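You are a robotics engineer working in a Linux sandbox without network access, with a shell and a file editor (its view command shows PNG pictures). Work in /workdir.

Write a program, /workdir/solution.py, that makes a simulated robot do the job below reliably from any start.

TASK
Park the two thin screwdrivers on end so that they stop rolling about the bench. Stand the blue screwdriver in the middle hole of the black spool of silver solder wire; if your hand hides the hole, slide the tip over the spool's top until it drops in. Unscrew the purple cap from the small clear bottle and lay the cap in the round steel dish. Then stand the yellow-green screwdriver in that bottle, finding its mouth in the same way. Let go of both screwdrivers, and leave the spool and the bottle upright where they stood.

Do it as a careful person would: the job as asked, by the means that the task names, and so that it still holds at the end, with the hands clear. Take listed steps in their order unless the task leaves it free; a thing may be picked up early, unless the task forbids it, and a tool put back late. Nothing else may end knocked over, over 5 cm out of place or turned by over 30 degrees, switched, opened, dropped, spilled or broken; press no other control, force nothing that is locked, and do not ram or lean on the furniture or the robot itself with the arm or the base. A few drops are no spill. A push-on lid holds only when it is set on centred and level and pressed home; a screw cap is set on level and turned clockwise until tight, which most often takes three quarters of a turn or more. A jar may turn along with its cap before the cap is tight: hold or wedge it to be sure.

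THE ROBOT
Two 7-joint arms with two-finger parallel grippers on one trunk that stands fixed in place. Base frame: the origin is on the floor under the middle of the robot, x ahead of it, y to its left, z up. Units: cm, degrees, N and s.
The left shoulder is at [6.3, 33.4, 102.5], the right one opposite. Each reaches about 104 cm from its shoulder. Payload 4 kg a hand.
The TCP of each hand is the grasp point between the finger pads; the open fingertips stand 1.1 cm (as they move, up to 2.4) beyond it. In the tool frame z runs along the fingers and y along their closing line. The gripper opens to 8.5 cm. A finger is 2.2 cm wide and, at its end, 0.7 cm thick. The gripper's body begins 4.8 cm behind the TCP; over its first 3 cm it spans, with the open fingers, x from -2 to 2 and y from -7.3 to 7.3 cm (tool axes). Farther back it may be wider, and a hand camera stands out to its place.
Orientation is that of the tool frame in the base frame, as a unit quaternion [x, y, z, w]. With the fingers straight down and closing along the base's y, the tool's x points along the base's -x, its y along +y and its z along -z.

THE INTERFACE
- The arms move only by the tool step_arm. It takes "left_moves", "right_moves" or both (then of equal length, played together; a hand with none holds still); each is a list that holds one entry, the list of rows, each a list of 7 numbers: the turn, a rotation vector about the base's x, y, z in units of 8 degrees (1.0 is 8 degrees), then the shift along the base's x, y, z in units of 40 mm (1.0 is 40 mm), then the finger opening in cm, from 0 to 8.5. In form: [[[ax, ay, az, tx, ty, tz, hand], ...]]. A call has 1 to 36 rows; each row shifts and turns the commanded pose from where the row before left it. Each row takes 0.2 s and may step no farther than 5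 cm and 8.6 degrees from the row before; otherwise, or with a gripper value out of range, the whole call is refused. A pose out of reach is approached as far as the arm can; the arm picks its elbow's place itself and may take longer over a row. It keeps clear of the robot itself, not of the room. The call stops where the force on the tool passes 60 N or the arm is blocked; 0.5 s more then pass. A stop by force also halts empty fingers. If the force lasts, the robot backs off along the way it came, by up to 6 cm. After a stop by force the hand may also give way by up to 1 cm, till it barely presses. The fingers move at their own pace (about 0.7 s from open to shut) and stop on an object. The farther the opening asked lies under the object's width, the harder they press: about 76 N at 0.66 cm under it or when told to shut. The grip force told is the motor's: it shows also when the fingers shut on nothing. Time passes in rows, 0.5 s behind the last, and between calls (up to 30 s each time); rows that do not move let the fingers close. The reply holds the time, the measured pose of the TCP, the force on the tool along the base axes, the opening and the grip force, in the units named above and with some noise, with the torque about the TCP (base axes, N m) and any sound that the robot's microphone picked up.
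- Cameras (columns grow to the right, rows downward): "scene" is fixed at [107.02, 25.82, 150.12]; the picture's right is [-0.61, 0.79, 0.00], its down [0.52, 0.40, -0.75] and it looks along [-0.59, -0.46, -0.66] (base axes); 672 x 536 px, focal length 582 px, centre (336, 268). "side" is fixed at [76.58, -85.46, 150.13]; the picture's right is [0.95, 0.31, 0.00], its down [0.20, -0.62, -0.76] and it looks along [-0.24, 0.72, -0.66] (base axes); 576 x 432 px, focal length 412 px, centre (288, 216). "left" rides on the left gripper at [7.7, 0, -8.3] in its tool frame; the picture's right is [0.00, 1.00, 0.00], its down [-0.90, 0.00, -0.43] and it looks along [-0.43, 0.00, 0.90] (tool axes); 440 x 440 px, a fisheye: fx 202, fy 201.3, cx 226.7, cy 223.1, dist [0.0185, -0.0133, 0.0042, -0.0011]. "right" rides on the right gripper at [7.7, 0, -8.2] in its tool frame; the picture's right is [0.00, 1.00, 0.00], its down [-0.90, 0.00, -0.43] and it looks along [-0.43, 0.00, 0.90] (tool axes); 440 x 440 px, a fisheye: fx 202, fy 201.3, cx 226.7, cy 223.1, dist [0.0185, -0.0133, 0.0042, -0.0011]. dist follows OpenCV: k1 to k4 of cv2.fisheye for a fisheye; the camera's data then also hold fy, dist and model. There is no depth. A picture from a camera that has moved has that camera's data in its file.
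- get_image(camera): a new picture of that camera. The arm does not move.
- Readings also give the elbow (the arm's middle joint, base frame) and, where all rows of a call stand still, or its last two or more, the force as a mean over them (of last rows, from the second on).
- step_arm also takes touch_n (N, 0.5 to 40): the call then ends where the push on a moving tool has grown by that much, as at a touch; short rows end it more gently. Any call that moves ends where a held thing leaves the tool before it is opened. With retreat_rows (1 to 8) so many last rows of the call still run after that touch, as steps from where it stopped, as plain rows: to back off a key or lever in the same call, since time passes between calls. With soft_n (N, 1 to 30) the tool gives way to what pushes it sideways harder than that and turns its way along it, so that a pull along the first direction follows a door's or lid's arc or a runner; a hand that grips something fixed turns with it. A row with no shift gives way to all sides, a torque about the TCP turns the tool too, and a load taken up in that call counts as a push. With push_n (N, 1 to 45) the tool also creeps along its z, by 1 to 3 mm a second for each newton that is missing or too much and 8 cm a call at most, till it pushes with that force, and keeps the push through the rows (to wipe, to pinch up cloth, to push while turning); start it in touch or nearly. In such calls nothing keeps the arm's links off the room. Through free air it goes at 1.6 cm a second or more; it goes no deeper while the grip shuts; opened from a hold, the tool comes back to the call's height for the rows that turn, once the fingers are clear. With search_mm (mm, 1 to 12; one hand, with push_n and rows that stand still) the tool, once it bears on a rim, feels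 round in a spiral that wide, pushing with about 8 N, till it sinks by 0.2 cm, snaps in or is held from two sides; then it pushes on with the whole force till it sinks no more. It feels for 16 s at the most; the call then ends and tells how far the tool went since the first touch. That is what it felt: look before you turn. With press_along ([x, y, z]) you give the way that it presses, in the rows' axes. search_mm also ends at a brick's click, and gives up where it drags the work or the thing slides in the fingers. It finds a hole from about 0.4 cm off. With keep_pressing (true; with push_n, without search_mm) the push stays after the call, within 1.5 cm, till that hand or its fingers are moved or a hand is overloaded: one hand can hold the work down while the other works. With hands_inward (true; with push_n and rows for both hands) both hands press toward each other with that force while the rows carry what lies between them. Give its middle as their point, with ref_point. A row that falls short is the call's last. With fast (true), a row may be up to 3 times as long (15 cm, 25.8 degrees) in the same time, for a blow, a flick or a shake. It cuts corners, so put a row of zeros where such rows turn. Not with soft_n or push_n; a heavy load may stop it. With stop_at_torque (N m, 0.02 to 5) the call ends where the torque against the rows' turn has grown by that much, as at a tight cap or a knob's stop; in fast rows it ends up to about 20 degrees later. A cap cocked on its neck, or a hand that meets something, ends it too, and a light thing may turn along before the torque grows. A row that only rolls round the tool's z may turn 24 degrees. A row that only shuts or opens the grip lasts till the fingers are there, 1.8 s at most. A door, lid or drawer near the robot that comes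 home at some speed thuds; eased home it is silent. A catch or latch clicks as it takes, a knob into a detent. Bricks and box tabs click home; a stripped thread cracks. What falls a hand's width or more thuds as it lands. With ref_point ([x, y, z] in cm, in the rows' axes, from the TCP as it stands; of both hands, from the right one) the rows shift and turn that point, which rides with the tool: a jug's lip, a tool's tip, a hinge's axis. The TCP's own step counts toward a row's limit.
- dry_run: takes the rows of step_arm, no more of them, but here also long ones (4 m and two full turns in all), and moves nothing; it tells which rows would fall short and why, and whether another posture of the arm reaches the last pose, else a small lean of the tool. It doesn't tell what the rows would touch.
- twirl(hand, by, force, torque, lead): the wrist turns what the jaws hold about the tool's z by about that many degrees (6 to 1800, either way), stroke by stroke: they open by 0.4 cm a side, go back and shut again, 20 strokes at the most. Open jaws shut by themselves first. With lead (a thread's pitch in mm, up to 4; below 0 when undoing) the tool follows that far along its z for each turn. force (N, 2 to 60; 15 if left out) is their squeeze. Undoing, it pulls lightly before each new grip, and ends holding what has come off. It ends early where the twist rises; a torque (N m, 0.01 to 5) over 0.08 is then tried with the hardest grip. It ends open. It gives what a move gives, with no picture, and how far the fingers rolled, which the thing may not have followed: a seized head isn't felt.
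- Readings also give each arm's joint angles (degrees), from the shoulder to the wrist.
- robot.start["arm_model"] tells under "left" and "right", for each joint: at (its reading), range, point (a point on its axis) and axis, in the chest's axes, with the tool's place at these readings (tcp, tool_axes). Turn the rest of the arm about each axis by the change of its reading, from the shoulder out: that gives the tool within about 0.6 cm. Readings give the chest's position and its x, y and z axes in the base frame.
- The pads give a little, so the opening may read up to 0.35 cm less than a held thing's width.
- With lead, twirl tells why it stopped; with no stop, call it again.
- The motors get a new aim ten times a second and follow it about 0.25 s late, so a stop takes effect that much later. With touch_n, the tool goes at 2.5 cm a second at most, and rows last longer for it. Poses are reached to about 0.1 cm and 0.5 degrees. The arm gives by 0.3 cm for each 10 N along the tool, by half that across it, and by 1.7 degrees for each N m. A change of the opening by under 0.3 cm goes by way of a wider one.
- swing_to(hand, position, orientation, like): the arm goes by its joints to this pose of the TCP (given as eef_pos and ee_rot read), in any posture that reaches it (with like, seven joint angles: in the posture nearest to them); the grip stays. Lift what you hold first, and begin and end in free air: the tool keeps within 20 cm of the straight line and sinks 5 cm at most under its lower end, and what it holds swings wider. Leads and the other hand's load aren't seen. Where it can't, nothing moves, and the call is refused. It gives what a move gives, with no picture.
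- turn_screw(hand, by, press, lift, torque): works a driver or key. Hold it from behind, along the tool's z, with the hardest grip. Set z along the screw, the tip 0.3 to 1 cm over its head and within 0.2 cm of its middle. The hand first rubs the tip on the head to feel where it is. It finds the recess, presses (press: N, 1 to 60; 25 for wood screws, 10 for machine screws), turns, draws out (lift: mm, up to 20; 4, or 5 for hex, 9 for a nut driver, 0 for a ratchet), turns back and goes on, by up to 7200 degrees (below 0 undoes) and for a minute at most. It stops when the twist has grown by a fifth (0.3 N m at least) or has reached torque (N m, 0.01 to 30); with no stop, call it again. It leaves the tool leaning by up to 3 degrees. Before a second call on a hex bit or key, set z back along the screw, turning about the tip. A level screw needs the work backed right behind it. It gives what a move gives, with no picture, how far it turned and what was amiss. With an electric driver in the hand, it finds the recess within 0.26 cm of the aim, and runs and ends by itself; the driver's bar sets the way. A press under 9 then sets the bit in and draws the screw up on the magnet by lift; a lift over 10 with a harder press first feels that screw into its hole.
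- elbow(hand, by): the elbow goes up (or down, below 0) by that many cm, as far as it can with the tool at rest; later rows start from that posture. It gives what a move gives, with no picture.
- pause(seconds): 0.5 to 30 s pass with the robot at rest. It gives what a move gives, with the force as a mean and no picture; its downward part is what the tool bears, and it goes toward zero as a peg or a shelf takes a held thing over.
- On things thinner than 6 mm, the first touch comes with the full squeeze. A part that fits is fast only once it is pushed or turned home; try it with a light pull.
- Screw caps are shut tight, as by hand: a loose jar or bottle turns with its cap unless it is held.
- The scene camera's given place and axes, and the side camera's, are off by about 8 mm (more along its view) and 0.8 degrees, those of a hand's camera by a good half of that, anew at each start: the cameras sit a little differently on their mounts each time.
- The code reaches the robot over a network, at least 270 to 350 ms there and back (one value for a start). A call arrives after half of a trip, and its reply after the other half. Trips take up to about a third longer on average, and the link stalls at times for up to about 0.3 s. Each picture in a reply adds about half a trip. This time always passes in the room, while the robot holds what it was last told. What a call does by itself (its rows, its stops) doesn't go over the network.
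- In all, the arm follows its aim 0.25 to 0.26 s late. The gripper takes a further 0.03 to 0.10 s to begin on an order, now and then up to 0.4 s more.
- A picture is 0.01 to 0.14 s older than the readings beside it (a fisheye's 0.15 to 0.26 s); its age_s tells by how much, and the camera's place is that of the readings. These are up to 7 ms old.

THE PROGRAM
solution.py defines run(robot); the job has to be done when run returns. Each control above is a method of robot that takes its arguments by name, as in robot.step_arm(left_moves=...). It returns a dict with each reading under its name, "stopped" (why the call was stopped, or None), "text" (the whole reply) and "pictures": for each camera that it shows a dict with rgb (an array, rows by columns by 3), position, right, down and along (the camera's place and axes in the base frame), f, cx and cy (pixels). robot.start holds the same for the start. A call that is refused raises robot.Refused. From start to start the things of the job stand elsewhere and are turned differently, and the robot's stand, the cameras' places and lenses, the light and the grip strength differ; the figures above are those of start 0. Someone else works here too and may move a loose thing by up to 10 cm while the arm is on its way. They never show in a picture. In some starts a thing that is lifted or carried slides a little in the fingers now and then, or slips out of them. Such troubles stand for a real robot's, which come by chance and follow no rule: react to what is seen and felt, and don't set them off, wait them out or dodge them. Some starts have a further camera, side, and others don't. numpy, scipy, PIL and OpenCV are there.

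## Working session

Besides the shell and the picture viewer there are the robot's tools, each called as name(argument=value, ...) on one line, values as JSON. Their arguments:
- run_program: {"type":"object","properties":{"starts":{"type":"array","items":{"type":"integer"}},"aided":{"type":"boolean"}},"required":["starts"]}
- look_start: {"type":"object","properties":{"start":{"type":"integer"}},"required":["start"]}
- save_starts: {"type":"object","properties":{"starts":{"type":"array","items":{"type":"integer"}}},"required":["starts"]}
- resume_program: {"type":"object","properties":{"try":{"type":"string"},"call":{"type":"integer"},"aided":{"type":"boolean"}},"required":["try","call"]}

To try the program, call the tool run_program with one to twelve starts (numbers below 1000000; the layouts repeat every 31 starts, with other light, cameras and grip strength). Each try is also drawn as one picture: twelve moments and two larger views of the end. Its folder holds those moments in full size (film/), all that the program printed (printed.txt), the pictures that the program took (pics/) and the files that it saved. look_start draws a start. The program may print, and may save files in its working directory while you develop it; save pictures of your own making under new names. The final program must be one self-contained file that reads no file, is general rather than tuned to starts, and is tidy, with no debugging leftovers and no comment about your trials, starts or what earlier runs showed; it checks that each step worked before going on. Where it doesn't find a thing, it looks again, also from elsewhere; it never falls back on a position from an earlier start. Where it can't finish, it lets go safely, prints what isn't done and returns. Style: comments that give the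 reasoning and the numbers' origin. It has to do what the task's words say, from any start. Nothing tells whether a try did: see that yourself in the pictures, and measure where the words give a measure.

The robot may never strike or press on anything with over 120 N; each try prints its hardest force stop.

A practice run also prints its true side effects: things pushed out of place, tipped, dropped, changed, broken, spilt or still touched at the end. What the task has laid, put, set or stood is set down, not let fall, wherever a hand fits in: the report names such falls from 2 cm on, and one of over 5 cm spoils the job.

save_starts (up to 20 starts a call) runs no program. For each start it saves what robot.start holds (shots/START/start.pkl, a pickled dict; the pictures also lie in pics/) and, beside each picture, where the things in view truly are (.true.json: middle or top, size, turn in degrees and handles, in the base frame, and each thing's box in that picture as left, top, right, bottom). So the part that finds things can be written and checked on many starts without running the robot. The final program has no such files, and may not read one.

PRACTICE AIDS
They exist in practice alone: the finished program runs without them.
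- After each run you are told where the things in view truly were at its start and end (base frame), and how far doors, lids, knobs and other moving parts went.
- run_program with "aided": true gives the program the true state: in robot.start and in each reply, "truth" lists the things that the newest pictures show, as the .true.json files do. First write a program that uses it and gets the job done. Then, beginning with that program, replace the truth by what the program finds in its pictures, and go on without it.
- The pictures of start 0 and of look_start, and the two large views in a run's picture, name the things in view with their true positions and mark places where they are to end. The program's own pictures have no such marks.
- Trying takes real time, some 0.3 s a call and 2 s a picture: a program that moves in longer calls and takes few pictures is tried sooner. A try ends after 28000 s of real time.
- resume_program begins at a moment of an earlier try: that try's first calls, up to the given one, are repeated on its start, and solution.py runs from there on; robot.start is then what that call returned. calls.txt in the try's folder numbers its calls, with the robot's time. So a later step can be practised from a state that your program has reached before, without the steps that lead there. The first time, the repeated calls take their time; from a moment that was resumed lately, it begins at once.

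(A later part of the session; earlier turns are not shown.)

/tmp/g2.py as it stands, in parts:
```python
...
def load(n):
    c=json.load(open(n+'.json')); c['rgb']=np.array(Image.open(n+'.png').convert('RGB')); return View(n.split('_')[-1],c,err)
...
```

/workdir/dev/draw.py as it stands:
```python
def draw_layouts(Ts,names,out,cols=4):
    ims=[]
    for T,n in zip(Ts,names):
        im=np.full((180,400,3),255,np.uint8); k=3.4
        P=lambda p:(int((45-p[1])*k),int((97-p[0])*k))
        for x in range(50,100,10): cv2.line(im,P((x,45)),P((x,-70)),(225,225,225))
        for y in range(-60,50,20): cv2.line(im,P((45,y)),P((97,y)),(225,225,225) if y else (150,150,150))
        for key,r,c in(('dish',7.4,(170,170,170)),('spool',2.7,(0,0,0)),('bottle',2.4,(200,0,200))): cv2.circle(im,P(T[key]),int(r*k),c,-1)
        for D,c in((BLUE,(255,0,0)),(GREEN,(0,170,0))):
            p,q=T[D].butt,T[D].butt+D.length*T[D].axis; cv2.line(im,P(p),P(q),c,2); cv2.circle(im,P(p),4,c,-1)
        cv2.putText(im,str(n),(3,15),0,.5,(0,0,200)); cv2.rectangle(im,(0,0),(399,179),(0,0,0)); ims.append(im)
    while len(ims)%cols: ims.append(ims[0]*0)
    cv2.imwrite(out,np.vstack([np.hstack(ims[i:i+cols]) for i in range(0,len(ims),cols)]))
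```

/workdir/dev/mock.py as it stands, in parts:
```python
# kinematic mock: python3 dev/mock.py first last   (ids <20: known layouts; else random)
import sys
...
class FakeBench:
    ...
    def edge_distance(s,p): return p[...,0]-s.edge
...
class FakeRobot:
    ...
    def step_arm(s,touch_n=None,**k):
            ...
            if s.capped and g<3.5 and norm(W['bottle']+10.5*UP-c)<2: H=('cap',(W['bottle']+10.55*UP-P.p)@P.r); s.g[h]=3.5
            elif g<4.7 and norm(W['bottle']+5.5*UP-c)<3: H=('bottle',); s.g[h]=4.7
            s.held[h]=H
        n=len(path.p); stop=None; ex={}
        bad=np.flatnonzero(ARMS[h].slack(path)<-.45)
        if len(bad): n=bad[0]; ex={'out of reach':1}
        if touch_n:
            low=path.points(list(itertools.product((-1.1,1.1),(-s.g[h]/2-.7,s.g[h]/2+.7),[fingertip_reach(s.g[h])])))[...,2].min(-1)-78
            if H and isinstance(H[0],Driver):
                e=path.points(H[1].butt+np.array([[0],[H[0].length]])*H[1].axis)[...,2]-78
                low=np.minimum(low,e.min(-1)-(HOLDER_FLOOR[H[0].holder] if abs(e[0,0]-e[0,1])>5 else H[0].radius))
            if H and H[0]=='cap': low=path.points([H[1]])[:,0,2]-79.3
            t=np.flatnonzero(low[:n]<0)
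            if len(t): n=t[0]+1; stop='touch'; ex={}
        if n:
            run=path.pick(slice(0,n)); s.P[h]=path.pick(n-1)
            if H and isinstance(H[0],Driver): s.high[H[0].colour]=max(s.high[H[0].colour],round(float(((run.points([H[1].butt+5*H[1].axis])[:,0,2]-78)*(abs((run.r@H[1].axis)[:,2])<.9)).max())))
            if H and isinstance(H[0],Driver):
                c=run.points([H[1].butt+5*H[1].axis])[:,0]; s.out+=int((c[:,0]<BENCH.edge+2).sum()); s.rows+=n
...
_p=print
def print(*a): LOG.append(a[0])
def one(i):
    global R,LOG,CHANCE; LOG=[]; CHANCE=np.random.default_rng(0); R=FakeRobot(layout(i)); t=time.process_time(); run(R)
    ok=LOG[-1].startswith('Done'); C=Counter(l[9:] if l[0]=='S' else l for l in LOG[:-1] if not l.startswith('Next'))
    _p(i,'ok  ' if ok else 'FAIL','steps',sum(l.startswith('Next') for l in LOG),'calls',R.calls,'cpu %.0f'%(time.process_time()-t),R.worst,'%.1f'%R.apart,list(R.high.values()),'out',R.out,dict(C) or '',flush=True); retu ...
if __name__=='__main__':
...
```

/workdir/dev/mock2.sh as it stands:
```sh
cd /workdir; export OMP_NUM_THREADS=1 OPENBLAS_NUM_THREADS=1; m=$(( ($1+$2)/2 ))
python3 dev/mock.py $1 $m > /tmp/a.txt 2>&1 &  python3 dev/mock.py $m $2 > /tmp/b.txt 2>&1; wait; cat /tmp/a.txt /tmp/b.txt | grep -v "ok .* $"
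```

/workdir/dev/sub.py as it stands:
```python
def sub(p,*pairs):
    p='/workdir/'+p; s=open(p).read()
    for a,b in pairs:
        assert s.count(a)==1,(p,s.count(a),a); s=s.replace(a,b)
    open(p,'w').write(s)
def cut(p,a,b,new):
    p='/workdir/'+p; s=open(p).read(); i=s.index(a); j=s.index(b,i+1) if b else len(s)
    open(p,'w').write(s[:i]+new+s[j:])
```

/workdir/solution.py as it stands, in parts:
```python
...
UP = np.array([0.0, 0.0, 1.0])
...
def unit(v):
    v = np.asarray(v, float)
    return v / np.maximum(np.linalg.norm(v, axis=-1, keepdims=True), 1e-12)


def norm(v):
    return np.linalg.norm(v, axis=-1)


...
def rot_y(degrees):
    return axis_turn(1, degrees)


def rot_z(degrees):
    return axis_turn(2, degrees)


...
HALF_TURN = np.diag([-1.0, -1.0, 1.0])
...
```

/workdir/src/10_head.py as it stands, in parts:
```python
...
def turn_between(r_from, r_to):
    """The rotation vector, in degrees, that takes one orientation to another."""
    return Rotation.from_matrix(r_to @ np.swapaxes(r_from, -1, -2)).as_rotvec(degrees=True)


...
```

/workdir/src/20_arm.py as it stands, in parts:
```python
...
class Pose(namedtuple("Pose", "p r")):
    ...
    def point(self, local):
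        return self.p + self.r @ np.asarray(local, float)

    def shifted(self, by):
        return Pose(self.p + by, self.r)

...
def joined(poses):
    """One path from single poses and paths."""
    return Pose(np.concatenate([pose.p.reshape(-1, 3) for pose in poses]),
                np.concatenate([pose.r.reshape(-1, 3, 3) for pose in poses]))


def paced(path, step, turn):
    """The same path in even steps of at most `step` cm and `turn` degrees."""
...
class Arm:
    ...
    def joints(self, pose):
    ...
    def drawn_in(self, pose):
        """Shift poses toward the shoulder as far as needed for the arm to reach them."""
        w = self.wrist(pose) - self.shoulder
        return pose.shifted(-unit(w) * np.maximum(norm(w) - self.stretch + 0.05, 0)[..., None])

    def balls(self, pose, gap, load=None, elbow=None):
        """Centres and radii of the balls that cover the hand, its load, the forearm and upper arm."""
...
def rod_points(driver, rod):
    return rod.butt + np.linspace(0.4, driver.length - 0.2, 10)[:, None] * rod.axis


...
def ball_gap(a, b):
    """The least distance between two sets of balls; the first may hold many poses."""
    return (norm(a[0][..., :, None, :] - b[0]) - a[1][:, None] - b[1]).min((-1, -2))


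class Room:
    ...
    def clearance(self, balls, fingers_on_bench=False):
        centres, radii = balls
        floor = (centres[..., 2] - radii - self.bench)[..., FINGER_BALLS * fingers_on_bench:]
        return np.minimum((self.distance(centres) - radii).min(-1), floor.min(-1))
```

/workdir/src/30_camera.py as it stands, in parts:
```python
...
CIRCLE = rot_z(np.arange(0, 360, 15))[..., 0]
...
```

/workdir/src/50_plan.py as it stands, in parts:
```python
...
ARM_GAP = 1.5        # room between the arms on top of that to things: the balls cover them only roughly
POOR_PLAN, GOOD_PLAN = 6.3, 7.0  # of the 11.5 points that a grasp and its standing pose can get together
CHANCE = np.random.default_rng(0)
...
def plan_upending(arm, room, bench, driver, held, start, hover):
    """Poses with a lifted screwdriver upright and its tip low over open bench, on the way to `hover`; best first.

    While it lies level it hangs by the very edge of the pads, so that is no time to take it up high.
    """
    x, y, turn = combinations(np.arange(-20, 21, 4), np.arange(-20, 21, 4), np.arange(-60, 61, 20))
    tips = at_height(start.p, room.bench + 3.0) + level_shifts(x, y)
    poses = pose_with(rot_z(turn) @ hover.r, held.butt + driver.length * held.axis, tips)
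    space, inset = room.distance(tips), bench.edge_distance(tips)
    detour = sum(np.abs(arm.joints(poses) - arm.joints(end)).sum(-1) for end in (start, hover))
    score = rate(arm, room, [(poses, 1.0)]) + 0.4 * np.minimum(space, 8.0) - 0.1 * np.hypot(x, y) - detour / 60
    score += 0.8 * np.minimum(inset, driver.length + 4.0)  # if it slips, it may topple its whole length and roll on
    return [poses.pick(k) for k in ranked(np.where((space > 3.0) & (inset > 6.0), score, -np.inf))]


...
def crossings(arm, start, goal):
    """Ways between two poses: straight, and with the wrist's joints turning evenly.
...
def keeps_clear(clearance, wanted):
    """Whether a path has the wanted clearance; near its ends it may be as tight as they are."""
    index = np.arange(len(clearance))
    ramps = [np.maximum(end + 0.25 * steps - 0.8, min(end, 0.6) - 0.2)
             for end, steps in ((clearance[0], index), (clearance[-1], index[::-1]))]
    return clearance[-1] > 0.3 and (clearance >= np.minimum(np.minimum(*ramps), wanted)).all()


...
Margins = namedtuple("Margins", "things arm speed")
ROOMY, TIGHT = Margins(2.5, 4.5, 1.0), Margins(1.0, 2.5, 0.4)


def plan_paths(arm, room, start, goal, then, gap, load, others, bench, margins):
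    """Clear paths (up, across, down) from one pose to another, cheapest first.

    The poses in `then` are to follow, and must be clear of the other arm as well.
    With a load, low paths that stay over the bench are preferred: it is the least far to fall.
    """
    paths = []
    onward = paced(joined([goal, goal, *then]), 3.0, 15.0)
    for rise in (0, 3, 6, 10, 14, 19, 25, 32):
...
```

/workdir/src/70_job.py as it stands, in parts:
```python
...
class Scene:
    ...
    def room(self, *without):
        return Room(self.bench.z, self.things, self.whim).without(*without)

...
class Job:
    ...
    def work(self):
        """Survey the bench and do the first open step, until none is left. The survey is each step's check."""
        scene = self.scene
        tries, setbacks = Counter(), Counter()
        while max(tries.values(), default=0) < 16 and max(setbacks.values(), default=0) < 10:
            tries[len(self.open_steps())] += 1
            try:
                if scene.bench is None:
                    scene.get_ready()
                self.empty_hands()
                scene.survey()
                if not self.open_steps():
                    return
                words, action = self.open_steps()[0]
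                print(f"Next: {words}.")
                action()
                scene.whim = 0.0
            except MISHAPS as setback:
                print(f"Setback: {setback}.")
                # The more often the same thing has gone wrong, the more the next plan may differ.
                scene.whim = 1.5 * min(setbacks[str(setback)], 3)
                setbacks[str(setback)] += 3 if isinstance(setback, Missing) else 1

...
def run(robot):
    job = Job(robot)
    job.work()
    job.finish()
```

View /workdir/runs/030_start30/film.png

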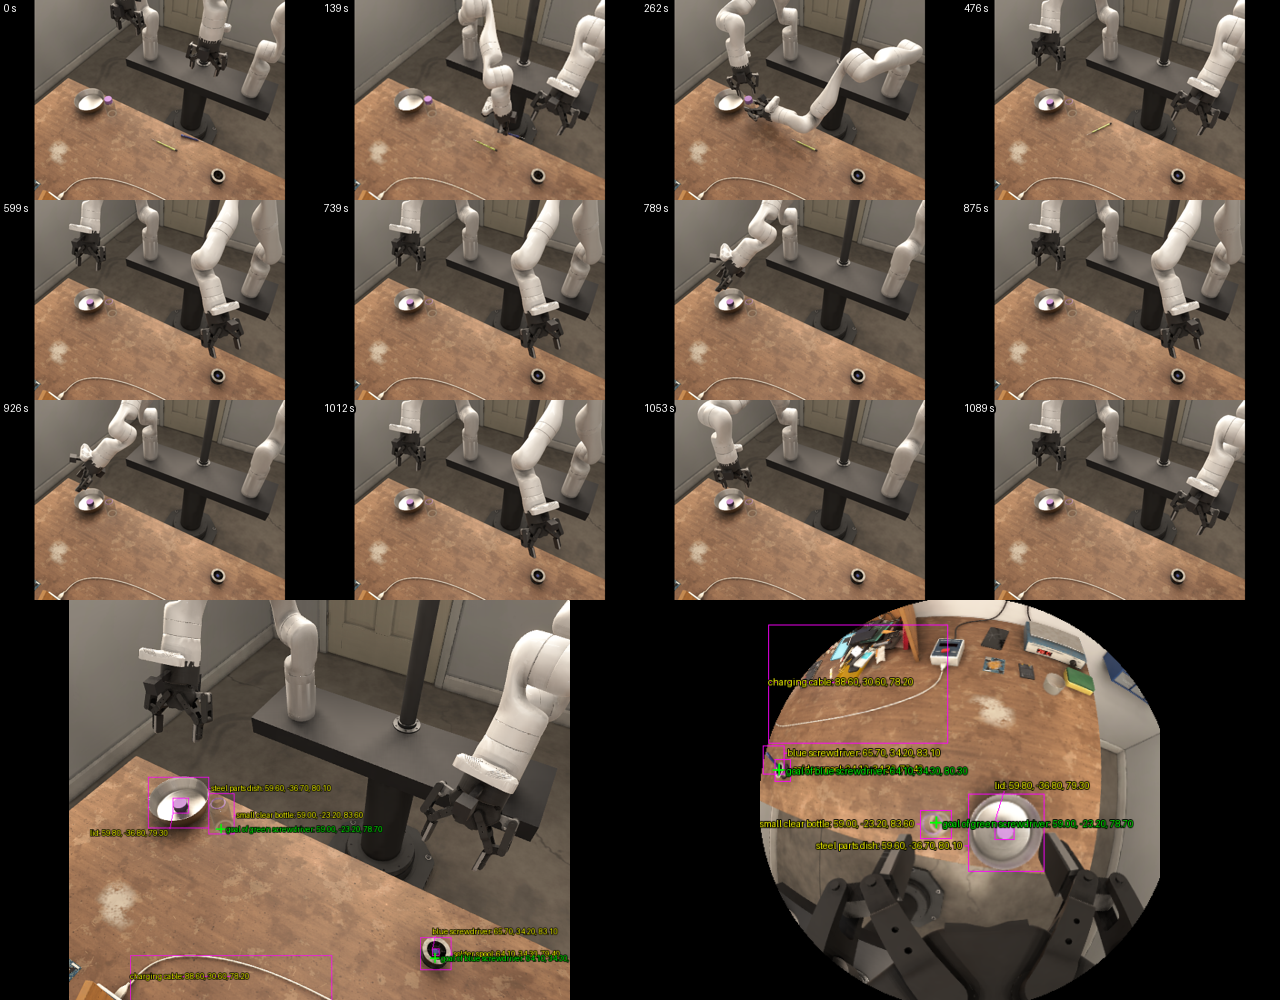

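View /workdir/runs/030_start25/film.png

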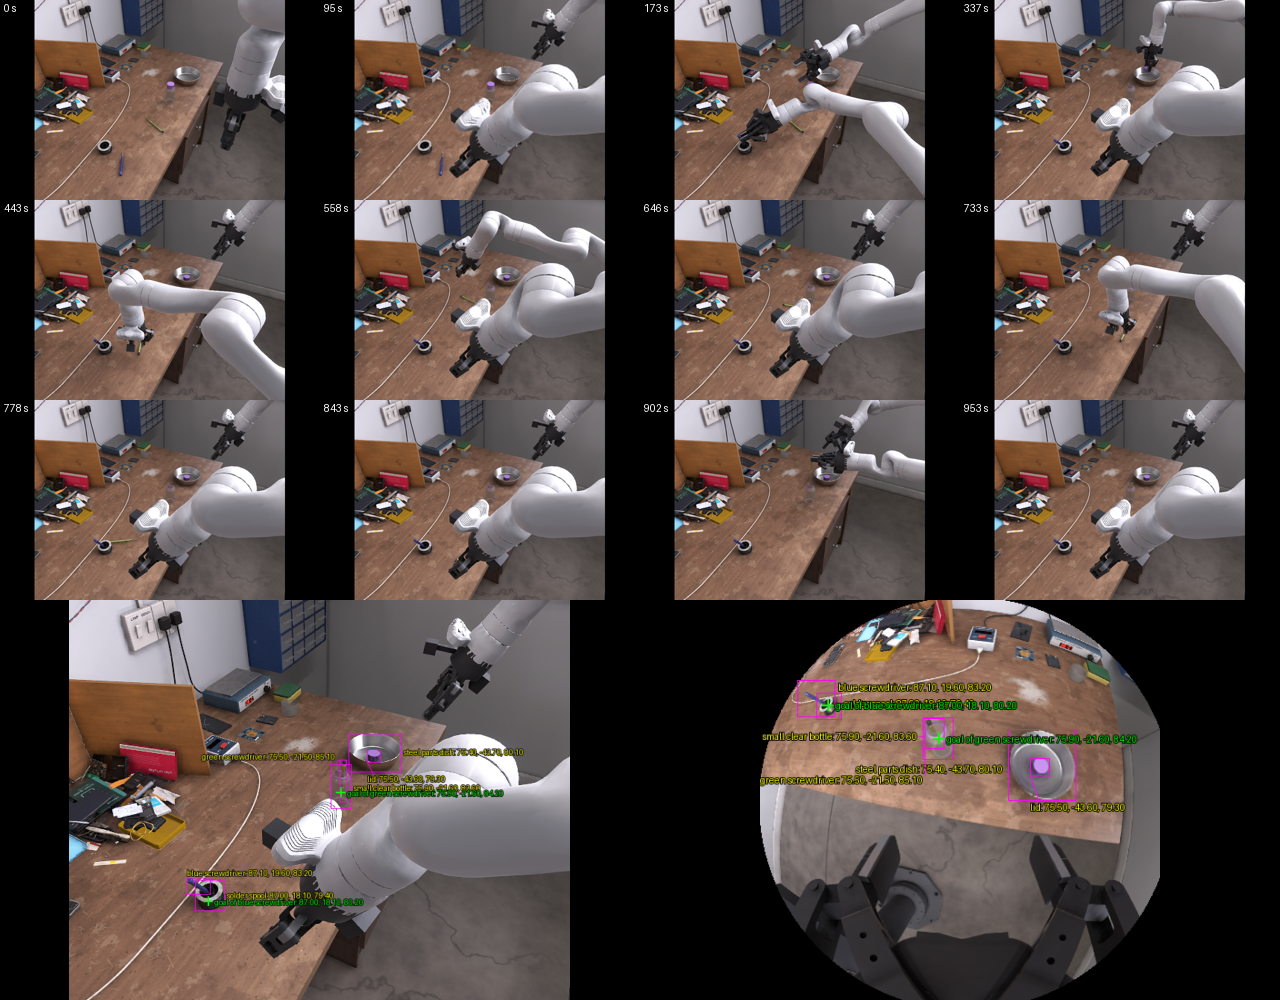

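```bash
cd /workdir; ls runs/030_start30 runs/030_start30/film; ls runs/030_start30/pics | wc -l; grep -n "left the tool" runs/030_start30/calls.txt | cut -c1-250; sed -n 1,5p runs/030_start30/calls.txt | cut -c1-250
```

```text
runs/030_start30:
calls.txt
film
film.png
pics
printed.txt
solution.py

runs/030_start30/film:
00_0s.png
01_139s.png
02_262s.png
03_476s.png
04_599s.png
05_739s.png
06_789s.png
07_875s.png
08_926s.png
09_1012s.png
10_1053s.png
11_1089s.png
464
1 7.8 s swing_to
2 9.1 s pause
3 16.9 s swing_to
4 18.3 s pause
5 18.7 s get_image
```

```bash
cd /workdir && awk '$2>476 && $2<590' runs/030_start30/calls.txt | awk '{printf "%s:%s:%s ", $1,$2,substr($4,1,4)}'; echo; ls runs/030_start30/pics | grep png | sed -n 80,125p | tr '\n' ' '; cat runs/030_start30/pics/$(ls runs/030_start30/pics | grep json | sed -n 90p)
```

```text
303:476.4:get_ 304:477.0:get_ 305:480.1:step 306:482.2:step 307:484.5:step 308:484.9:dry_ 309:486.3:paus 310:486.7:get_ 311:487.2:get_ 312:487.8:get_ 313:488.4:get_ 314:491.0:step 315:491.3:dry_ 316:492.7:paus 317:493.1:get_ 318:493.6:get_ 319:494.2:get_ 320:494.8:get_ 321:498.5:step 322:502.3:step 323:503.7:paus 324:505.0:step 325:506.3:step 326:507.7:step 327:509.6:step 328:512.0:step 329:513.4:elbo 330:515.8:step 331:517.2:elbo 332:519.3:step 333:520.7:elbo 334:523.1:step 335:524.8:elbo 336:526.9:step 337:529.7:step 338:531.1:paus 339:533.4:step 340:535.5:step 341:537.8:step 342:539.6:step 343:541.1:paus 344:541.5:get_ 345:542.0:get_ 346:542.6:get_ 347:543.1:get_ 348:550.0:step 349:552.0:step 350:553.4:paus 351:553.8:get_ 352:554.4:get_ 353:555.0:get_ 354:555.6:get_ 355:560.9:step 356:562.9:step 357:564.9:step 358:566.3:elbo 359:567.7:paus 360:568.1:get_ 361:568.7:get_ 362:569.2:get_ 363:574.2:step 364:576.1:step 365:578.3:step 366:580.2:step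 367:581.7:elbo 368:583.8:step 369:585.4:elbo 370:586.8:paus 371:587.2:get_ 372:587.8:get_ 373:588.4:get_ 
284_side.png 289_left.png 290_right.png 291_scene.png 292_side.png 299_left.png 300_right.png 301_scene.png 302_side.png 306_left.png 307_right.png 308_scene.png 309_side.png 335_left.png 336_right.png 337_scene.png 338_side.png 344_left.png 345_right.png 346_scene.png 347_side.png 351_left.png 352_right.png 353_scene.png 354_side.png 379_left.png 380_right.png 381_scene.png 382_side.png 386_left.png 387_right.png 388_scene.png 389_side.png 395_left.png 396_scene.png 397_side.png 406_left.png 407_scene.png 408_side.png 414_left.png 415_scene.png 416_side.png 420_left.png 421_scene.png 422_side.png 426_right.png {"position": [61.51, -29.59, 117.4], "right": [0.1717, -0.9852, -0.0041], "down": [-0.9824, -0.171, -0.075], "along": [0.0732, 0.0169, -0.9971], "f": 202.0, "cx": 226.7, "cy": 223.1, "fy": 201.3, "dist": [0.0185, -0.0133, 0.0042, -0.0011], "model": "fisheye", "age_s": 0.164}
```

```bash
cd /workdir && cp solution.py backup/final_a.py && cat > dev/drops.py <<'E'
exec(open('/workdir/dev/lib.py').read()); import re
def fk(h,q):
    s=ARMS[h].side
    return rot_z(-s*q[0])@rot_y(q[1])@rot_z(-s*q[2])@rot_y(q[3])@rot_z(s*q[4])@rot_y(q[5])@rot_z(s*q[6])@HALF_TURN
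R=[]
for f in sorted(glob.glob('/workdir/runs/0[12]*_start*/trace.txt')):
    L=open(f).read().split('\n'); what=None; tag=None; mv=[]
    for i,l in enumerate(L):
        if 'PRINT Next' in l: what='blue' if 'blue' in l else 'green' if 'green' in l else 'cap'
        if '>>' in l: tag=l.split('>>')[1].strip()
        m=re.search(r'step_ ([lr]) .* t [\d.]+ (\[[^]]*\]) F .* q (\[[^]]*\])',l)
        if m: mv.append((m[1],np.array(eval(m[2])),eval(m[3]),tag))
        if 'has lost what' in l:
            h='left' if 'left hand' in l else 'right'; M=[x for x in mv if x[0]==h[0]]; _,p,q,t=M[-1]; r=fk(h,q)
            end=None
            for k in L[i:i+150]:
                if 'PRINT Next' in k: break
                m=re.search(r'find '+what+r' \w+ \(([\d.]+) \(?\[([^]]*)\](?: \[([^]]*)\])?',k)
                if m and float(m[1])>.48:
                    end=np.array(m[2].split(),float)
                    if m[3]: end=end+np.array(m[3].split(),float)*5
            v=unit((p-M[-2][1])*[1,1,0]); z=r[:,2]
            if end is None: print(f[14:27],what,t,p,z,'LOST'); continue
            d=(end-p-2*z)*[1,1,0]; zz=unit(z*[1,1,0])
            R.append((what,-z[2],f[14:27],t,p[2]-78,norm(d),d@zz,d@np.cross(UP,zz),d@v))
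for r in sorted(R): print('%-5s down %.2f %s %-12s h %4.1f dist %4.1f  fwd %5.1f side %5.1f  alongv %5.1f'%r)
E
python3 dev/drops.py
```

```text
020_start80/t green take_stance [ 63.91 -15.1  102.8 ] [ 0.58  0.81 -0.1 ] LOST
026_start156/ green upend [66.2   4.59 88.04] [ 0.07  0.43 -0.9 ] LOST
blue  down 0.81 012_start32/t pick         h  5.7 dist  2.0  fwd   2.0 side   0.3  alongv  -0.6
blue  down 0.82 012_start34/t take_stance  h  9.7 dist  6.8  fwd   3.8 side  -5.6  alongv  -6.7
blue  down 0.86 027_start163/ take_stance  h 15.0 dist  1.6  fwd   0.9 side   1.3  alongv   0.6
blue  down 0.89 028_start186/ take_stance  h  5.5 dist  2.6  fwd   1.6 side  -2.0  alongv  -0.1
blue  down 0.90 023_start102/ take_stance  h 15.7 dist  1.3  fwd  -0.4 side  -1.3  alongv   1.2
blue  down 0.91 028_start186/ take_stance  h 15.5 dist  3.7  fwd   3.3 side  -1.7  alongv  -2.1
blue  down 0.92 023_start104/ take_stance  h  5.9 dist  2.2  fwd   1.9 side  -1.1  alongv   2.1
blue  down 0.93 028_start172/ take_stance  h 14.0 dist 14.6  fwd -14.6 side  -1.3  alongv  14.5
blue  down 0.96 028_start174/ take_stance  h 13.4 dist  5.1  fwd   2.3 side   4.6  alongv   0.1
blue  down 0.98 028_start172/ take_stance  h 14.7 dist  2.2  fwd  -1.1 side   1.9  alongv   1.2
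blue  down 0.98 020_start80/t take_stance  h 19.6 dist  2.0  fwd   1.9 side  -0.8  alongv  -1.9
blue  down 0.99 021_start95/t take_stance  h 15.2 dist  1.5  fwd   1.1 side  -1.0  alongv   0.3
blue  down 1.00 021_start95/t take_stance  h 15.7 dist  3.4  fwd   3.3 side  -0.7  alongv  -0.5
cap   down 0.86 022_start95/t lay_down     h  9.8 dist 19.6  fwd  11.7 side -15.7  alongv   0.0
cap   down 0.92 024_start127/ lay_in_dish  h 12.7 dist  8.2  fwd   8.0 side   1.4  alongv  -6.7
cap   down 0.93 027_start162/ lay_in_dish  h 12.8 dist 11.2  fwd  -4.3 side -10.4  alongv -10.9
cap   down 0.94 019_start75/t fetch_cap    h  5.8 dist  0.7  fwd  -0.6 side   0.4  alongv   0.5
cap   down 0.95 028_start172/ lay_in_dish  h 13.4 dist  5.1  fwd   0.7 side  -5.1  alongv  -0.4
cap   down 0.95 019_start75/t lay_in_dish  h 11.5 dist  7.6  fwd  -7.6 side  -0.2  alongv  -6.8
cap   down 0.98 020_start79/t lay_in_dish  h 13.1 dist  9.5  fwd   4.0 side   8.6  alongv   7.7
green down 0.11 020_start78/t take_stance  h 25.8 dist  7.1  fwd  -4.5 side  -5.5  alongv  -5.3
green down 0.20 024_start127/ take_stance  h 24.3 dist 17.8  fwd   6.4 side  16.6  alongv -16.7
green down 0.21 027_start168/ take_stance  h 25.2 dist  5.4  fwd  -3.1 side   4.4  alongv  -5.0
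green down 0.21 018_start69/t take_stance  h 25.1 dist  6.9  fwd  -2.2 side  -6.5  alongv   5.3
green down 0.22 018_start69/t take_stance  h 24.6 dist  9.9  fwd  -5.7 side  -8.1  alongv  -4.9
green down 0.34 027_start168/ take_stance  h 25.8 dist  5.0  fwd  -4.4 side   2.3  alongv  -1.9
green down 0.35 018_start69/t take_stance  h 24.6 dist  9.9  fwd  -6.8 side  -7.2  alongv  -4.9
green down 0.47 026_start156/ take_stance  h 25.2 dist  6.4  fwd  -1.9 side   6.1  alongv  -4.4
green down 0.50 027_start168/ lay_down     h 11.6 dist  2.2  fwd  -2.1 side  -0.3  alongv  -1.2
green down 0.56 028_start172/ take_stance  h 22.0 dist  6.2  fwd  -6.0 side  -1.8  alongv   5.3
green down 0.58 028_start189/ take_stance  h 24.1 dist 18.7  fwd   7.3 side  17.2  alongv -15.1
green down 0.58 023_start109/ take_stance  h 21.7 dist  6.6  fwd  -6.4 side   1.4  alongv  -1.9
green down 0.64 027_start165/ upend        h 14.8 dist 15.6  fwd  -1.5 side  15.5  alongv -15.3
green down 0.66 023_start101/ upend        h 15.2 dist 10.7  fwd   4.7 side  -9.6  alongv -10.5
green down 0.68 028_start189/ take_stance  h 15.1 dist  9.2  fwd   8.4 side  -4.0  alongv  -3.0
green down 0.73 016_start47/t take_stance  h 22.8 dist 10.7  fwd   2.2 side  10.5  alongv  -9.9
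green down 0.80 029_start194/ upend        h  8.3 dist  4.5  fwd   2.5 side   3.7  alongv   0.2
green down 0.82 027_start166/ upend        h 12.8 dist  1.2  fwd  -0.9 side   0.8  alongv   1.0
green down 0.82 018_start69/t upend        h  7.4 dist  3.1  fwd   2.3 side   2.0  alongv  -1.9
green down 0.83 024_start126/ upend        h 15.1 dist 10.4  fwd   2.7 side  10.1  alongv  -7.6
green down 0.86 028_start189/ take_stance  h 22.0 dist  9.5  fwd   6.7 side   6.8  alongv  -3.4
green down 0.87 024_start126/ upend        h  5.6 dist  3.3  fwd   0.2 side   3.3  alongv  -0.5
green down 0.87 027_start165/ upend        h 15.0 dist  7.0  fwd  -5.9 side   3.7  alongv   6.8
green down 0.87 026_start142/ pick         h  5.6 dist  3.1  fwd   0.3 side  -3.1  alongv   0.2
green down 0.88 012_start34/t take_stance  h 23.1 dist  3.1  fwd  -2.8 side   1.4  alongv   2.6
green down 0.89 012_start32/t take_stance  h 17.2 dist  2.5  fwd   0.8 side  -2.3  alongv   1.7
green down 0.89 016_start45/t take_stance  h 23.8 dist  1.9  fwd   1.6 side   1.0  alongv  -0.9
green down 0.89 023_start102/ lay_down     h  5.5 dist  0.5  fwd  -0.3 side   0.4  alongv  -0.3
green down 0.89 012_start32/t pick         h  5.7 dist  3.0  fwd   1.5 side  -2.5  alongv  -0.2
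green down 0.89 012_start34/t take_stance  h 24.0 dist 12.8  fwd  -8.8 side  -9.3  alongv   6.3
green down 0.89 024_start134/ upend        h 15.0 dist  7.1  fwd   5.3 side   4.6  alongv   6.1
green down 0.90 024_start134/ upend        h 13.3 dist  2.4  fwd   1.9 side   1.5  alongv  -1.8
green down 0.91 018_start72/t upend        h 15.1 dist  9.6  fwd  -1.7 side  -9.5  alongv  -7.4
green down 0.93 023_start102/ upend        h 13.5 dist  3.8  fwd   2.6 side  -2.8  alongv  -3.6
green down 0.93 028_start189/ lay_down     h  5.6 dist  7.3  fwd   6.2 side   3.8  alongv  -7.3
green down 0.93 028_start189/ upend        h 11.2 dist  0.6  fwd  -0.4 side   0.4  alongv  -0.5
green down 0.93 016_start40/t lay_down     h  5.5 dist  3.9  fwd  -3.4 side   1.9  alongv   1.0
green down 0.94 028_start189/ take_stance  h 25.7 dist 10.0  fwd   9.9 side  -1.9  alongv   3.2
green down 0.94 016_start47/t take_stance  h 14.8 dist  3.3  fwd   3.3 side   0.6  alongv  -2.4
green down 0.95 028_start174/ pick         h  5.7 dist  2.8  fwd   2.8 side  -0.5  alongv   0.0
green down 0.96 023_start102/ pick         h  5.8 dist  4.5  fwd  -3.0 side  -3.3  alongv   0.5
green down 0.97 026_start156/ upend        h 11.1 dist  5.0  fwd   5.0 side  -0.0  alongv  -4.9
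green down 0.97 025_start129/ upend        h 10.5 dist  3.1  fwd   1.6 side   2.6  alongv   1.1
green down 0.97 026_start142/ pick         h  5.7 dist  2.8  fwd   2.8 side   0.5  alongv  -0.4
green down 0.97 028_start189/ pick         h  5.7 dist  3.1  fwd   3.0 side  -0.5  alongv   2.9
green down 0.98 028_start189/ upend        h 13.0 dist  0.1  fwd   0.0 side  -0.1  alongv   0.1
green down 0.98 027_start165/ pick         h  5.7 dist  3.2  fwd   3.2 side  -0.3  alongv   2.9
green down 0.99 016_start45/t take_stance  h 15.2 dist  3.2  fwd  -2.6 side  -1.8  alongv   2.4
green down 0.99 016_start45/t take_stance  h 30.5 dist 14.9  fwd -13.5 side   6.5  alongv -14.9
green down 1.00 023_start103/ upend        h 12.8 dist  3.5  fwd  -3.4 side   0.5  alongv  -3.3
```

```bash
cd /workdir && python3 - <<'E'
exec(open('/workdir/dev/sub.py').read())
sub('dev/mock.py',
("""            if H and isinstance(H[0],Driver):
                c=run.points([H[1].butt+5*H[1].axis])[:,0]; s.out+=int((c[:,0]<BENCH.edge+2).sum()); s.rows+=n
""","""            if H and (isinstance(H[0],Driver) or (H[0]=='cap' and not s.capped)):
                fine=paced(joined([P,run]),2.,5.); w=max(norm(np.diff(fine.p,axis=0)).max()/2,norm(turn_between(fine.r[:-1],fine.r[1:])).max()/5)
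                c=fine.points(rod_points(H[0],H[1]) if H[0]!='cap' else [H[1]])[1:]
                s.out+=w*(np.maximum(np.minimum(c[...,2].max(1)-74,18)-(c.mean(1)[:,0]-BENCH.edge),0)**2).sum()/700; s.rows+=w*len(c)
"""),
("'out',R.out,","'out %.2f rows %.0f'%(R.out,R.rows),"))
E
sh dev/mock2.sh 0 30 | cut -c1-200; cat /tmp/a.txt /tmp/b.txt > /tmp/before.txt
python3 - <<'E'
exec(open('/workdir/dev/sub.py').read())
cut('src/50_plan.py','def plan_paths(',None,'''SCATTER = 18.0  # how far a slipped load may get: an upright screwdriver topples its whole length and rolls on


def inboard(bench, point, depth):
    """The level shift that takes a point at least `depth` inside the bench's edge."""
    way = CIRCLE[bench.edge_distance(point + 10.0 * CIRCLE).argmax()]
    return way * max(depth - bench.edge_distance(point), 0.0)


def routes(arm, start, goal, cruise, load, bench, headroom):
    """Paths that go up to the height `cruise`, across, and down. With a load, some keep away from the edge."""
    ends = [end.shifted(max(cruise - end.p[2], 0) * UP) for end in (start, goal)]
    pairs = [ends]
    for depth in () if load is None else (0.6 * SCATTER, SCATTER):
        shifts = [inboard(bench, end.point(load[:, :3].mean(0)), depth) for end in ends]
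        if np.any(shifts):
            pairs.append([end.shifted(shift) for end, shift in zip(ends, shifts)])
    for lifted, lowering in pairs:
        for across in crossings(arm, arm.drawn_in(lifted), arm.drawn_in(lowering)):
            if load is not None:  # the hand rises as the load's low end swings down
                lowest = (across.points(load[:, :3])[..., 2] - load[:, 3]).min(-1, keepdims=True)
                across = across.shifted(np.maximum(bench.z + headroom - lowest, 0) * UP)
            yield paced(joined([start, arm.drawn_in(across), goal]), 2.0, 5.0)


def slip_cost(bench, path, load):
    """What a slip on this path would cost, in cm of detour: more from high up, most near the bench's edge."""
    points = path.points(load[:, :3])
    heights = points[..., 2] - bench.z
    scatter = np.minimum(heights.max(-1) + 4.0, SCATTER)  # even from low down it rolls a little
    beyond = np.maximum(scatter - bench.edge_distance(points.mean(-2)), 0)
    return 2 * heights.mean() + 0.2 * (beyond ** 2).sum()


def plan_paths(arm, room, start, goal, then, gap, load, others, bench, margins):
    """Clear paths from one pose to another, cheapest first.

    The poses in `then` are to follow, and must be clear of the other arm as well.
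    """
    paths = []
    onward = paced(joined([goal, goal, *then]), 3.0, 15.0)
    for rise in (0, 3, 6, 10, 14, 19, 25, 32):
        for path in routes(arm, start, goal, min(start.p[2], goal.p[2]) + rise, load, bench, margins.things + 0.2):
            slack, steps = arm.slack(path), np.abs(np.diff(arm.joints(path), axis=0))
            if slack.min() < min(slack[0], slack[-1], 0) - 0.3 or steps.max() > 40:
                continue
            whole, count = joined([path, onward]), len(slack)
            body = arm.balls(whole, gap, load)
            apart = ball_gap(body, others)
            if (apart[count:].min() > 0.5 and keeps_clear(apart[:count], margins.arm)
                    and keeps_clear(room.clearance(body)[:count], margins.things)):
                cost = norm(np.diff(path.p, axis=0)).sum() + 0.1 * steps.sum()
                paths.append((cost if load is None else cost + slip_cost(bench, path, load), path))
        if len(paths) >= (4 if load is None else 12):
            break
    return [path for _, path in sorted(paths, key=lambda entry: entry[0])]
''')
sub('src/50_plan.py',("""Margins(1.0, 2.5, 0.4)


SCATTER = 18.0  # how far a slipped load may get: an upright screwdriver topples its whole length and rolls on
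""","""Margins(1.0, 2.5, 0.4)
"""),
("""POOR_PLAN, GOOD_PLAN =""","""SCATTER = 18.0       # how far a slipped load may get: an upright screwdriver topples its length and rolls on
POOR_PLAN, GOOD_PLAN ="""),
("""    score += 0.8 * np.minimum(inset, driver.length + 4.0)  # if it slips, it may topple its whole length and roll on
""","""    score += 0.8 * np.minimum(inset, SCATTER)
"""))
sub('src/70_job.py',("default=0) < 16 and","default=0) < 30 and"))
E
sh dev/mock2.sh 0 30 | cut -c1-200; cat /tmp/a.txt /tmp/b.txt > /tmp/after.txt; paste <(grep ok /tmp/before.txt | cut -c1-100) <(grep ok /tmp/after.txt | cut -d' ' -f5- | cut -c1-100)
```

```text
failed []
failed []
failed []
failed []
0 ok   steps 3 calls 132 cpu 8 (1.3, 'bottle') 1.3 [13, 10] out 3.15 rows 87 	steps 3 calls 132 cpu 8 (1.3, 'bottle') 1.3 [13, 10] out 2.91 rows 87 
1 ok   steps 3 calls 150 cpu 4 (1.4, 'bottle') 1.0 [13, 10] out 2.02 rows 94 	steps 3 calls 150 cpu 4 (1.4, 'bottle') 1.0 [13, 10] out 0.76 rows 96 
2 ok   steps 4 calls 152 cpu 16 (1.4, 'bottle') 2.0 [10, 10] out 0.21 rows 103 	steps 4 calls 152 cpu 16 (1.4, 'bottle') 2.0 [10, 10] out 0.01 rows 104 
3 ok   steps 3 calls 135 cpu 5 (1.4, 'bottle') 0.9 [10, 10] out 0.58 rows 88 	steps 3 calls 135 cpu 5 (1.4, 'bottle') 0.9 [9, 10] out 0.08 rows 89 
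4 ok   steps 3 calls 136 cpu 7 (1.2, 'bottle') 1.4 [11, 10] out 1.30 rows 85 	steps 3 calls 136 cpu 6 (1.2, 'bottle') 1.4 [10, 10] out 0.10 rows 86 
5 ok   steps 4 calls 197 cpu 4 (1.4, 'bottle') 1.0 [13, 10] out 0.41 rows 110 	steps 4 calls 199 cpu 4 (1.4, 'bottle') 1.0 [13, 10] out 0.03 rows 111 
6 ok   steps 3 calls 133 cpu 8 (1.3, 'bottle') 1.2 [13, 10] out 2.32 rows 91 	steps 3 calls 133 cpu 8 (1.3, 'bottle') 1.2 [13, 10] out 1.69 rows 92 
7 ok   steps 4 calls 150 cpu 9 (1.3, 'bottle') 1.3 [11, 10] out 3.03 rows 114 	steps 4 calls 150 cpu 9 (1.3, 'bottle') 1.3 [11, 10] out 2.83 rows 115 
8 ok   steps 3 calls 133 cpu 7 (1.3, 'bottle') 1.2 [13, 10] out 4.13 rows 95 	steps 3 calls 131 cpu 7 (1.3, 'bottle') 1.2 [9, 10] out 0.44 rows 99 
9 ok   steps 4 calls 154 cpu 8 (1.3, 'bottle') 1.0 [13, 10] out 5.96 rows 125 	steps 4 calls 155 cpu 9 (1.3, 'bottle') 0.8 [13, 21] out 3.25 rows 139 
10 ok   steps 3 calls 130 cpu 10 (1.3, 'bottle') 1.3 [13, 10] out 3.69 rows 95 	steps 3 calls 131 cpu 10 (1.3, 'bottle') 1.3 [13, 10] out 1.95 rows 98 
11 ok   steps 4 calls 158 cpu 7 (1.3, 'bottle') 1.2 [13, 10] out 6.14 rows 117 	steps 4 calls 159 cpu 8 (1.3, 'bottle') 1.2 [9, 10] out 2.47 rows 123 
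12 ok   steps 3 calls 136 cpu 7 (1.3, 'bottle') 1.3 [13, 10] out 3.62 rows 91 	steps 3 calls 137 cpu 7 (1.3, 'bottle') 1.3 [13, 10] out 2.76 rows 95 
13 ok   steps 3 calls 181 cpu 5 (1.1, 'dish') 1.6 [13, 17] out 1.28 rows 98 	steps 3 calls 181 cpu 6 (1.1, 'dish') 1.6 [13, 17] out 0.01 rows 100 
14 ok   steps 3 calls 133 cpu 8 (1.3, 'bottle') 1.2 [10, 10] out 0.18 rows 87 	steps 3 calls 133 cpu 8 (1.3, 'bottle') 1.2 [10, 10] out 0.03 rows 88 
15 ok   steps 4 calls 151 cpu 8 (1.3, 'bottle') 1.3 [13, 10] out 3.73 rows 91 	steps 4 calls 151 cpu 8 (1.3, 'bottle') 1.3 [9, 10] out 3.34 rows 92 
16 ok   steps 4 calls 150 cpu 9 (1.3, 'bottle') 0.7 [13, 10] out 6.46 rows 102 	steps 4 calls 151 cpu 8 (1.3, 'bottle') 0.7 [10, 10] out 3.79 rows 105 
17 ok   steps 3 calls 131 cpu 7 (1.3, 'bottle') 1.3 [10, 10] out 3.91 rows 95 	steps 3 calls 132 cpu 7 (1.3, 'bottle') 1.3 [9, 10] out 3.36 rows 99 
18 ok   steps 3 calls 140 cpu 10 (1.3, 'bottle') 1.3 [17, 22] out 7.18 rows 119 	steps 3 calls 140 cpu 9 (1.3, 'bottle') 1.3 [10, 26] out 3.23 rows 129 
19 ok   steps 4 calls 154 cpu 7 (1.4, 'bottle') 1.0 [10, 25] out 6.98 rows 126 	steps 4 calls 155 cpu 7 (1.4, 'bottle') 1.0 [9, 23] out 3.73 rows 134 
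20 ok   steps 4 calls 153 cpu 12 (1.3, 'bottle') 1.3 [13, 10] out 3.93 rows 107 	steps 4 calls 154 cpu 12 (1.3, 'bottle') 1.3 [13, 10] out 3.16 rows 112 
21 ok   steps 3 calls 131 cpu 5 (1.4, 'bottle') 1.2 [13, 10] out 0.45 rows 96 	steps 3 calls 131 cpu 5 (1.4, 'bottle') 1.2 [12, 10] out 0.04 rows 97 
22 ok   steps 3 calls 128 cpu 8 (1.3, 'bottle') 1.3 [13, 10] out 1.15 rows 104 	steps 3 calls 128 cpu 8 (1.3, 'bottle') 1.3 [13, 10] out 0.95 rows 107 
23 ok   steps 3 calls 134 cpu 7 (1.3, 'bottle') 1.3 [13, 10] out 5.34 rows 98 	steps 3 calls 135 cpu 7 (1.3, 'bottle') 1.3 [13, 10] out 2.82 rows 105 
24 ok   steps 4 calls 152 cpu 8 (1.0, 'spool') 1.3 [13, 10] out 3.89 rows 107 	steps 4 calls 154 cpu 8 (1.0, 'spool') 1.3 [13, 10] out 2.80 rows 116 
25 ok   steps 4 calls 159 cpu 10 (1.2, 'bottle') 1.5 [13, 10] out 2.49 rows 120 	steps 4 calls 161 cpu 11 (1.2, 'bottle') 1.5 [9, 10] out 1.46 rows 128 
26 ok   steps 4 calls 156 cpu 9 (1.3, 'bottle') 1.3 [13, 10] out 4.26 rows 122 	steps 4 calls 156 cpu 9 (1.3, 'bottle') 1.3 [13, 10] out 3.08 rows 123 
27 ok   steps 3 calls 138 cpu 6 (1.2, 'bottle') 1.9 [11, 10] out 2.43 rows 101 	steps 3 calls 134 cpu 6 (1.2, 'bottle') 1.9 [9, 10] out 2.05 rows 103 
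28 ok   steps 4 calls 204 cpu 10 (1.1, 'dish') 1.7 [13, 10] out 1.44 rows 97 	steps 4 calls 204 cpu 11 (1.1, 'dish') 1.7 [9, 10] out 0.97 rows 102 
29 ok   steps 4 calls 156 cpu 10 (1.2, 'bottle') 1.5 [11, 10] out 4.21 rows 112 	steps 4 calls 158 cpu 11 (1.2, 'bottle') 1.5 [10, 10] out 2.92 rows 122 
```

```bash
cd /workdir && cat > /tmp/m.py <<'E'
__name__='x'
exec(open('/workdir/dev/mock.py').read())
_pp=plan_paths
def plan_paths(arm,room,start,goal,then,gap,load,*a):
    r=_pp(arm,room,start,goal,then,gap,load,*a)
    if load is not None:
        if r:
            P=r[0].points(load[:,:3]); k=np.linspace(0,len(P)-1,6).astype(int); ax=unit(P[:,-1]-P[:,0])
            _p('  n',len(P),' '.join('(%.0f %.0f %.0f|%.1f)'%(*(P[i].mean(0)-[BENCH.edge,0,78]),-ax[i,2]) for i in k))
        else: _p('  none')
    return r
for i in (9,18,19,16): one(i)
E
python3 /tmp/m.py
```

```text
  n 33 (15 21 3|-0.0) (18 21 13|0.0) (18 19 13|0.2) (18 17 12|0.6) (19 16 12|0.8) (19 14 11|1.0)
  n 24 (5 -30 15|-0.0) (13 -30 13|-0.0) (15 -31 12|-0.0) (17 -33 11|-0.0) (18 -35 9|-0.0) (20 -37 7|-0.0)
  n 14 (19 -10 3|-0.0) (18 -10 3|-0.0) (17 -10 3|-0.0) (16 -10 3|-0.0) (16 -10 3|-0.0) (15 -10 3|-0.0)
  n 36 (15 -10 3|0.0) (15 -9 17|0.0) (13 -8 19|0.3) (14 -5 17|0.8) (18 -5 18|1.0) (18 -4 10|1.0)
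  none
  n 21 (18 -4 10|1.0) (18 -12 11|1.0) (18 -20 14|1.0) (18 -27 18|1.0) (13 -30 20|1.0) (5 -30 20|1.0)
9 ok   steps 4 calls 155 cpu 10 (1.3, 'bottle') 0.8 [13, 21] out 3.25 rows 139 
  n 32 (13 -23 3|-0.0) (18 -17 7|0.1) (18 -6 7|0.3) (18 6 8|0.6) (18 19 9|0.9) (15 30 11|1.0)
  n 26 (7 -10 15|-0.0) (16 -11 14|-0.0) (17 -20 13|-0.0) (17 -30 12|-0.0) (18 -40 11|-0.0) (13 -44 7|-0.0)
  n 44 (5 10 3|-0.0) (11 8 18|-0.0) (13 7 24|0.3) (16 6 24|0.7) (19 5 25|1.0) (20 5 10|1.0)
  n 16 (20 5 10|1.0) (19 2 14|1.0) (19 -4 17|1.0) (18 -9 20|1.0) (13 -10 20|1.0) (7 -10 20|1.0)
18 ok   steps 3 calls 140 cpu 10 (1.3, 'bottle') 1.3 [10, 26] out 3.23 rows 129 
  n 32 (9 33 3|-0.0) (18 32 4|0.1) (17 26 5|0.5) (18 20 7|0.8) (18 13 10|1.0) (7 12 11|1.0)
  n 14 (16 -20 15|-0.0) (17 -23 14|-0.0) (17 -29 14|-0.0) (18 -33 14|-0.0) (15 -35 11|-0.0) (11 -35 7|-0.0)
  n 19 (21 1 3|-0.0) (19 -1 4|-0.1) (15 -3 5|-0.2) (13 -4 5|-0.2) (11 -4 4|-0.1) (10 -3 3|-0.0)
  n 44 (10 -3 3|0.0) (8 0 19|0.0) (7 12 18|0.5) (14 14 21|0.9) (20 -0 25|1.0) (21 -2 10|1.0)
  n 14 (21 -2 10|1.0) (21 -2 13|1.0) (20 -5 16|1.0) (19 -9 17|1.0) (18 -14 19|1.0) (16 -20 20|1.0)
19 ok   steps 4 calls 155 cpu 7 (1.4, 'bottle') 1.0 [9, 23] out 3.73 rows 134 
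  n 34 (13 8 3|-0.0) (18 10 4|0.1) (18 13 6|0.5) (18 15 8|0.7) (18 19 10|1.0) (7 20 11|1.0)
  n 13 (6 -23 15|-0.0) (10 -23 15|-0.0) (11 -26 13|-0.0) (11 -31 11|-0.0) (11 -35 10|-0.0) (10 -40 7|-0.0)
  n 7 (27 -12 3|-0.0) (26 -11 3|-0.0) (24 -10 3|-0.0) (23 -8 3|-0.0) (22 -7 3|-0.0) (19 -4 3|-0.0)
  n 22 (19 -4 3|0.0) (19 -4 5|0.3) (18 -3 6|0.5) (18 -1 8|0.8) (19 -0 9|0.9) (20 1 10|1.0)
  n 17 (20 1 10|1.0) (18 -1 13|1.0) (16 -6 15|1.0) (13 -11 17|1.0) (10 -16 18|1.0) (6 -22 20|1.0)
16 ok   steps 4 calls 151 cpu 9 (1.3, 'bottle') 0.7 [10, 10] out 3.79 rows 105 
```

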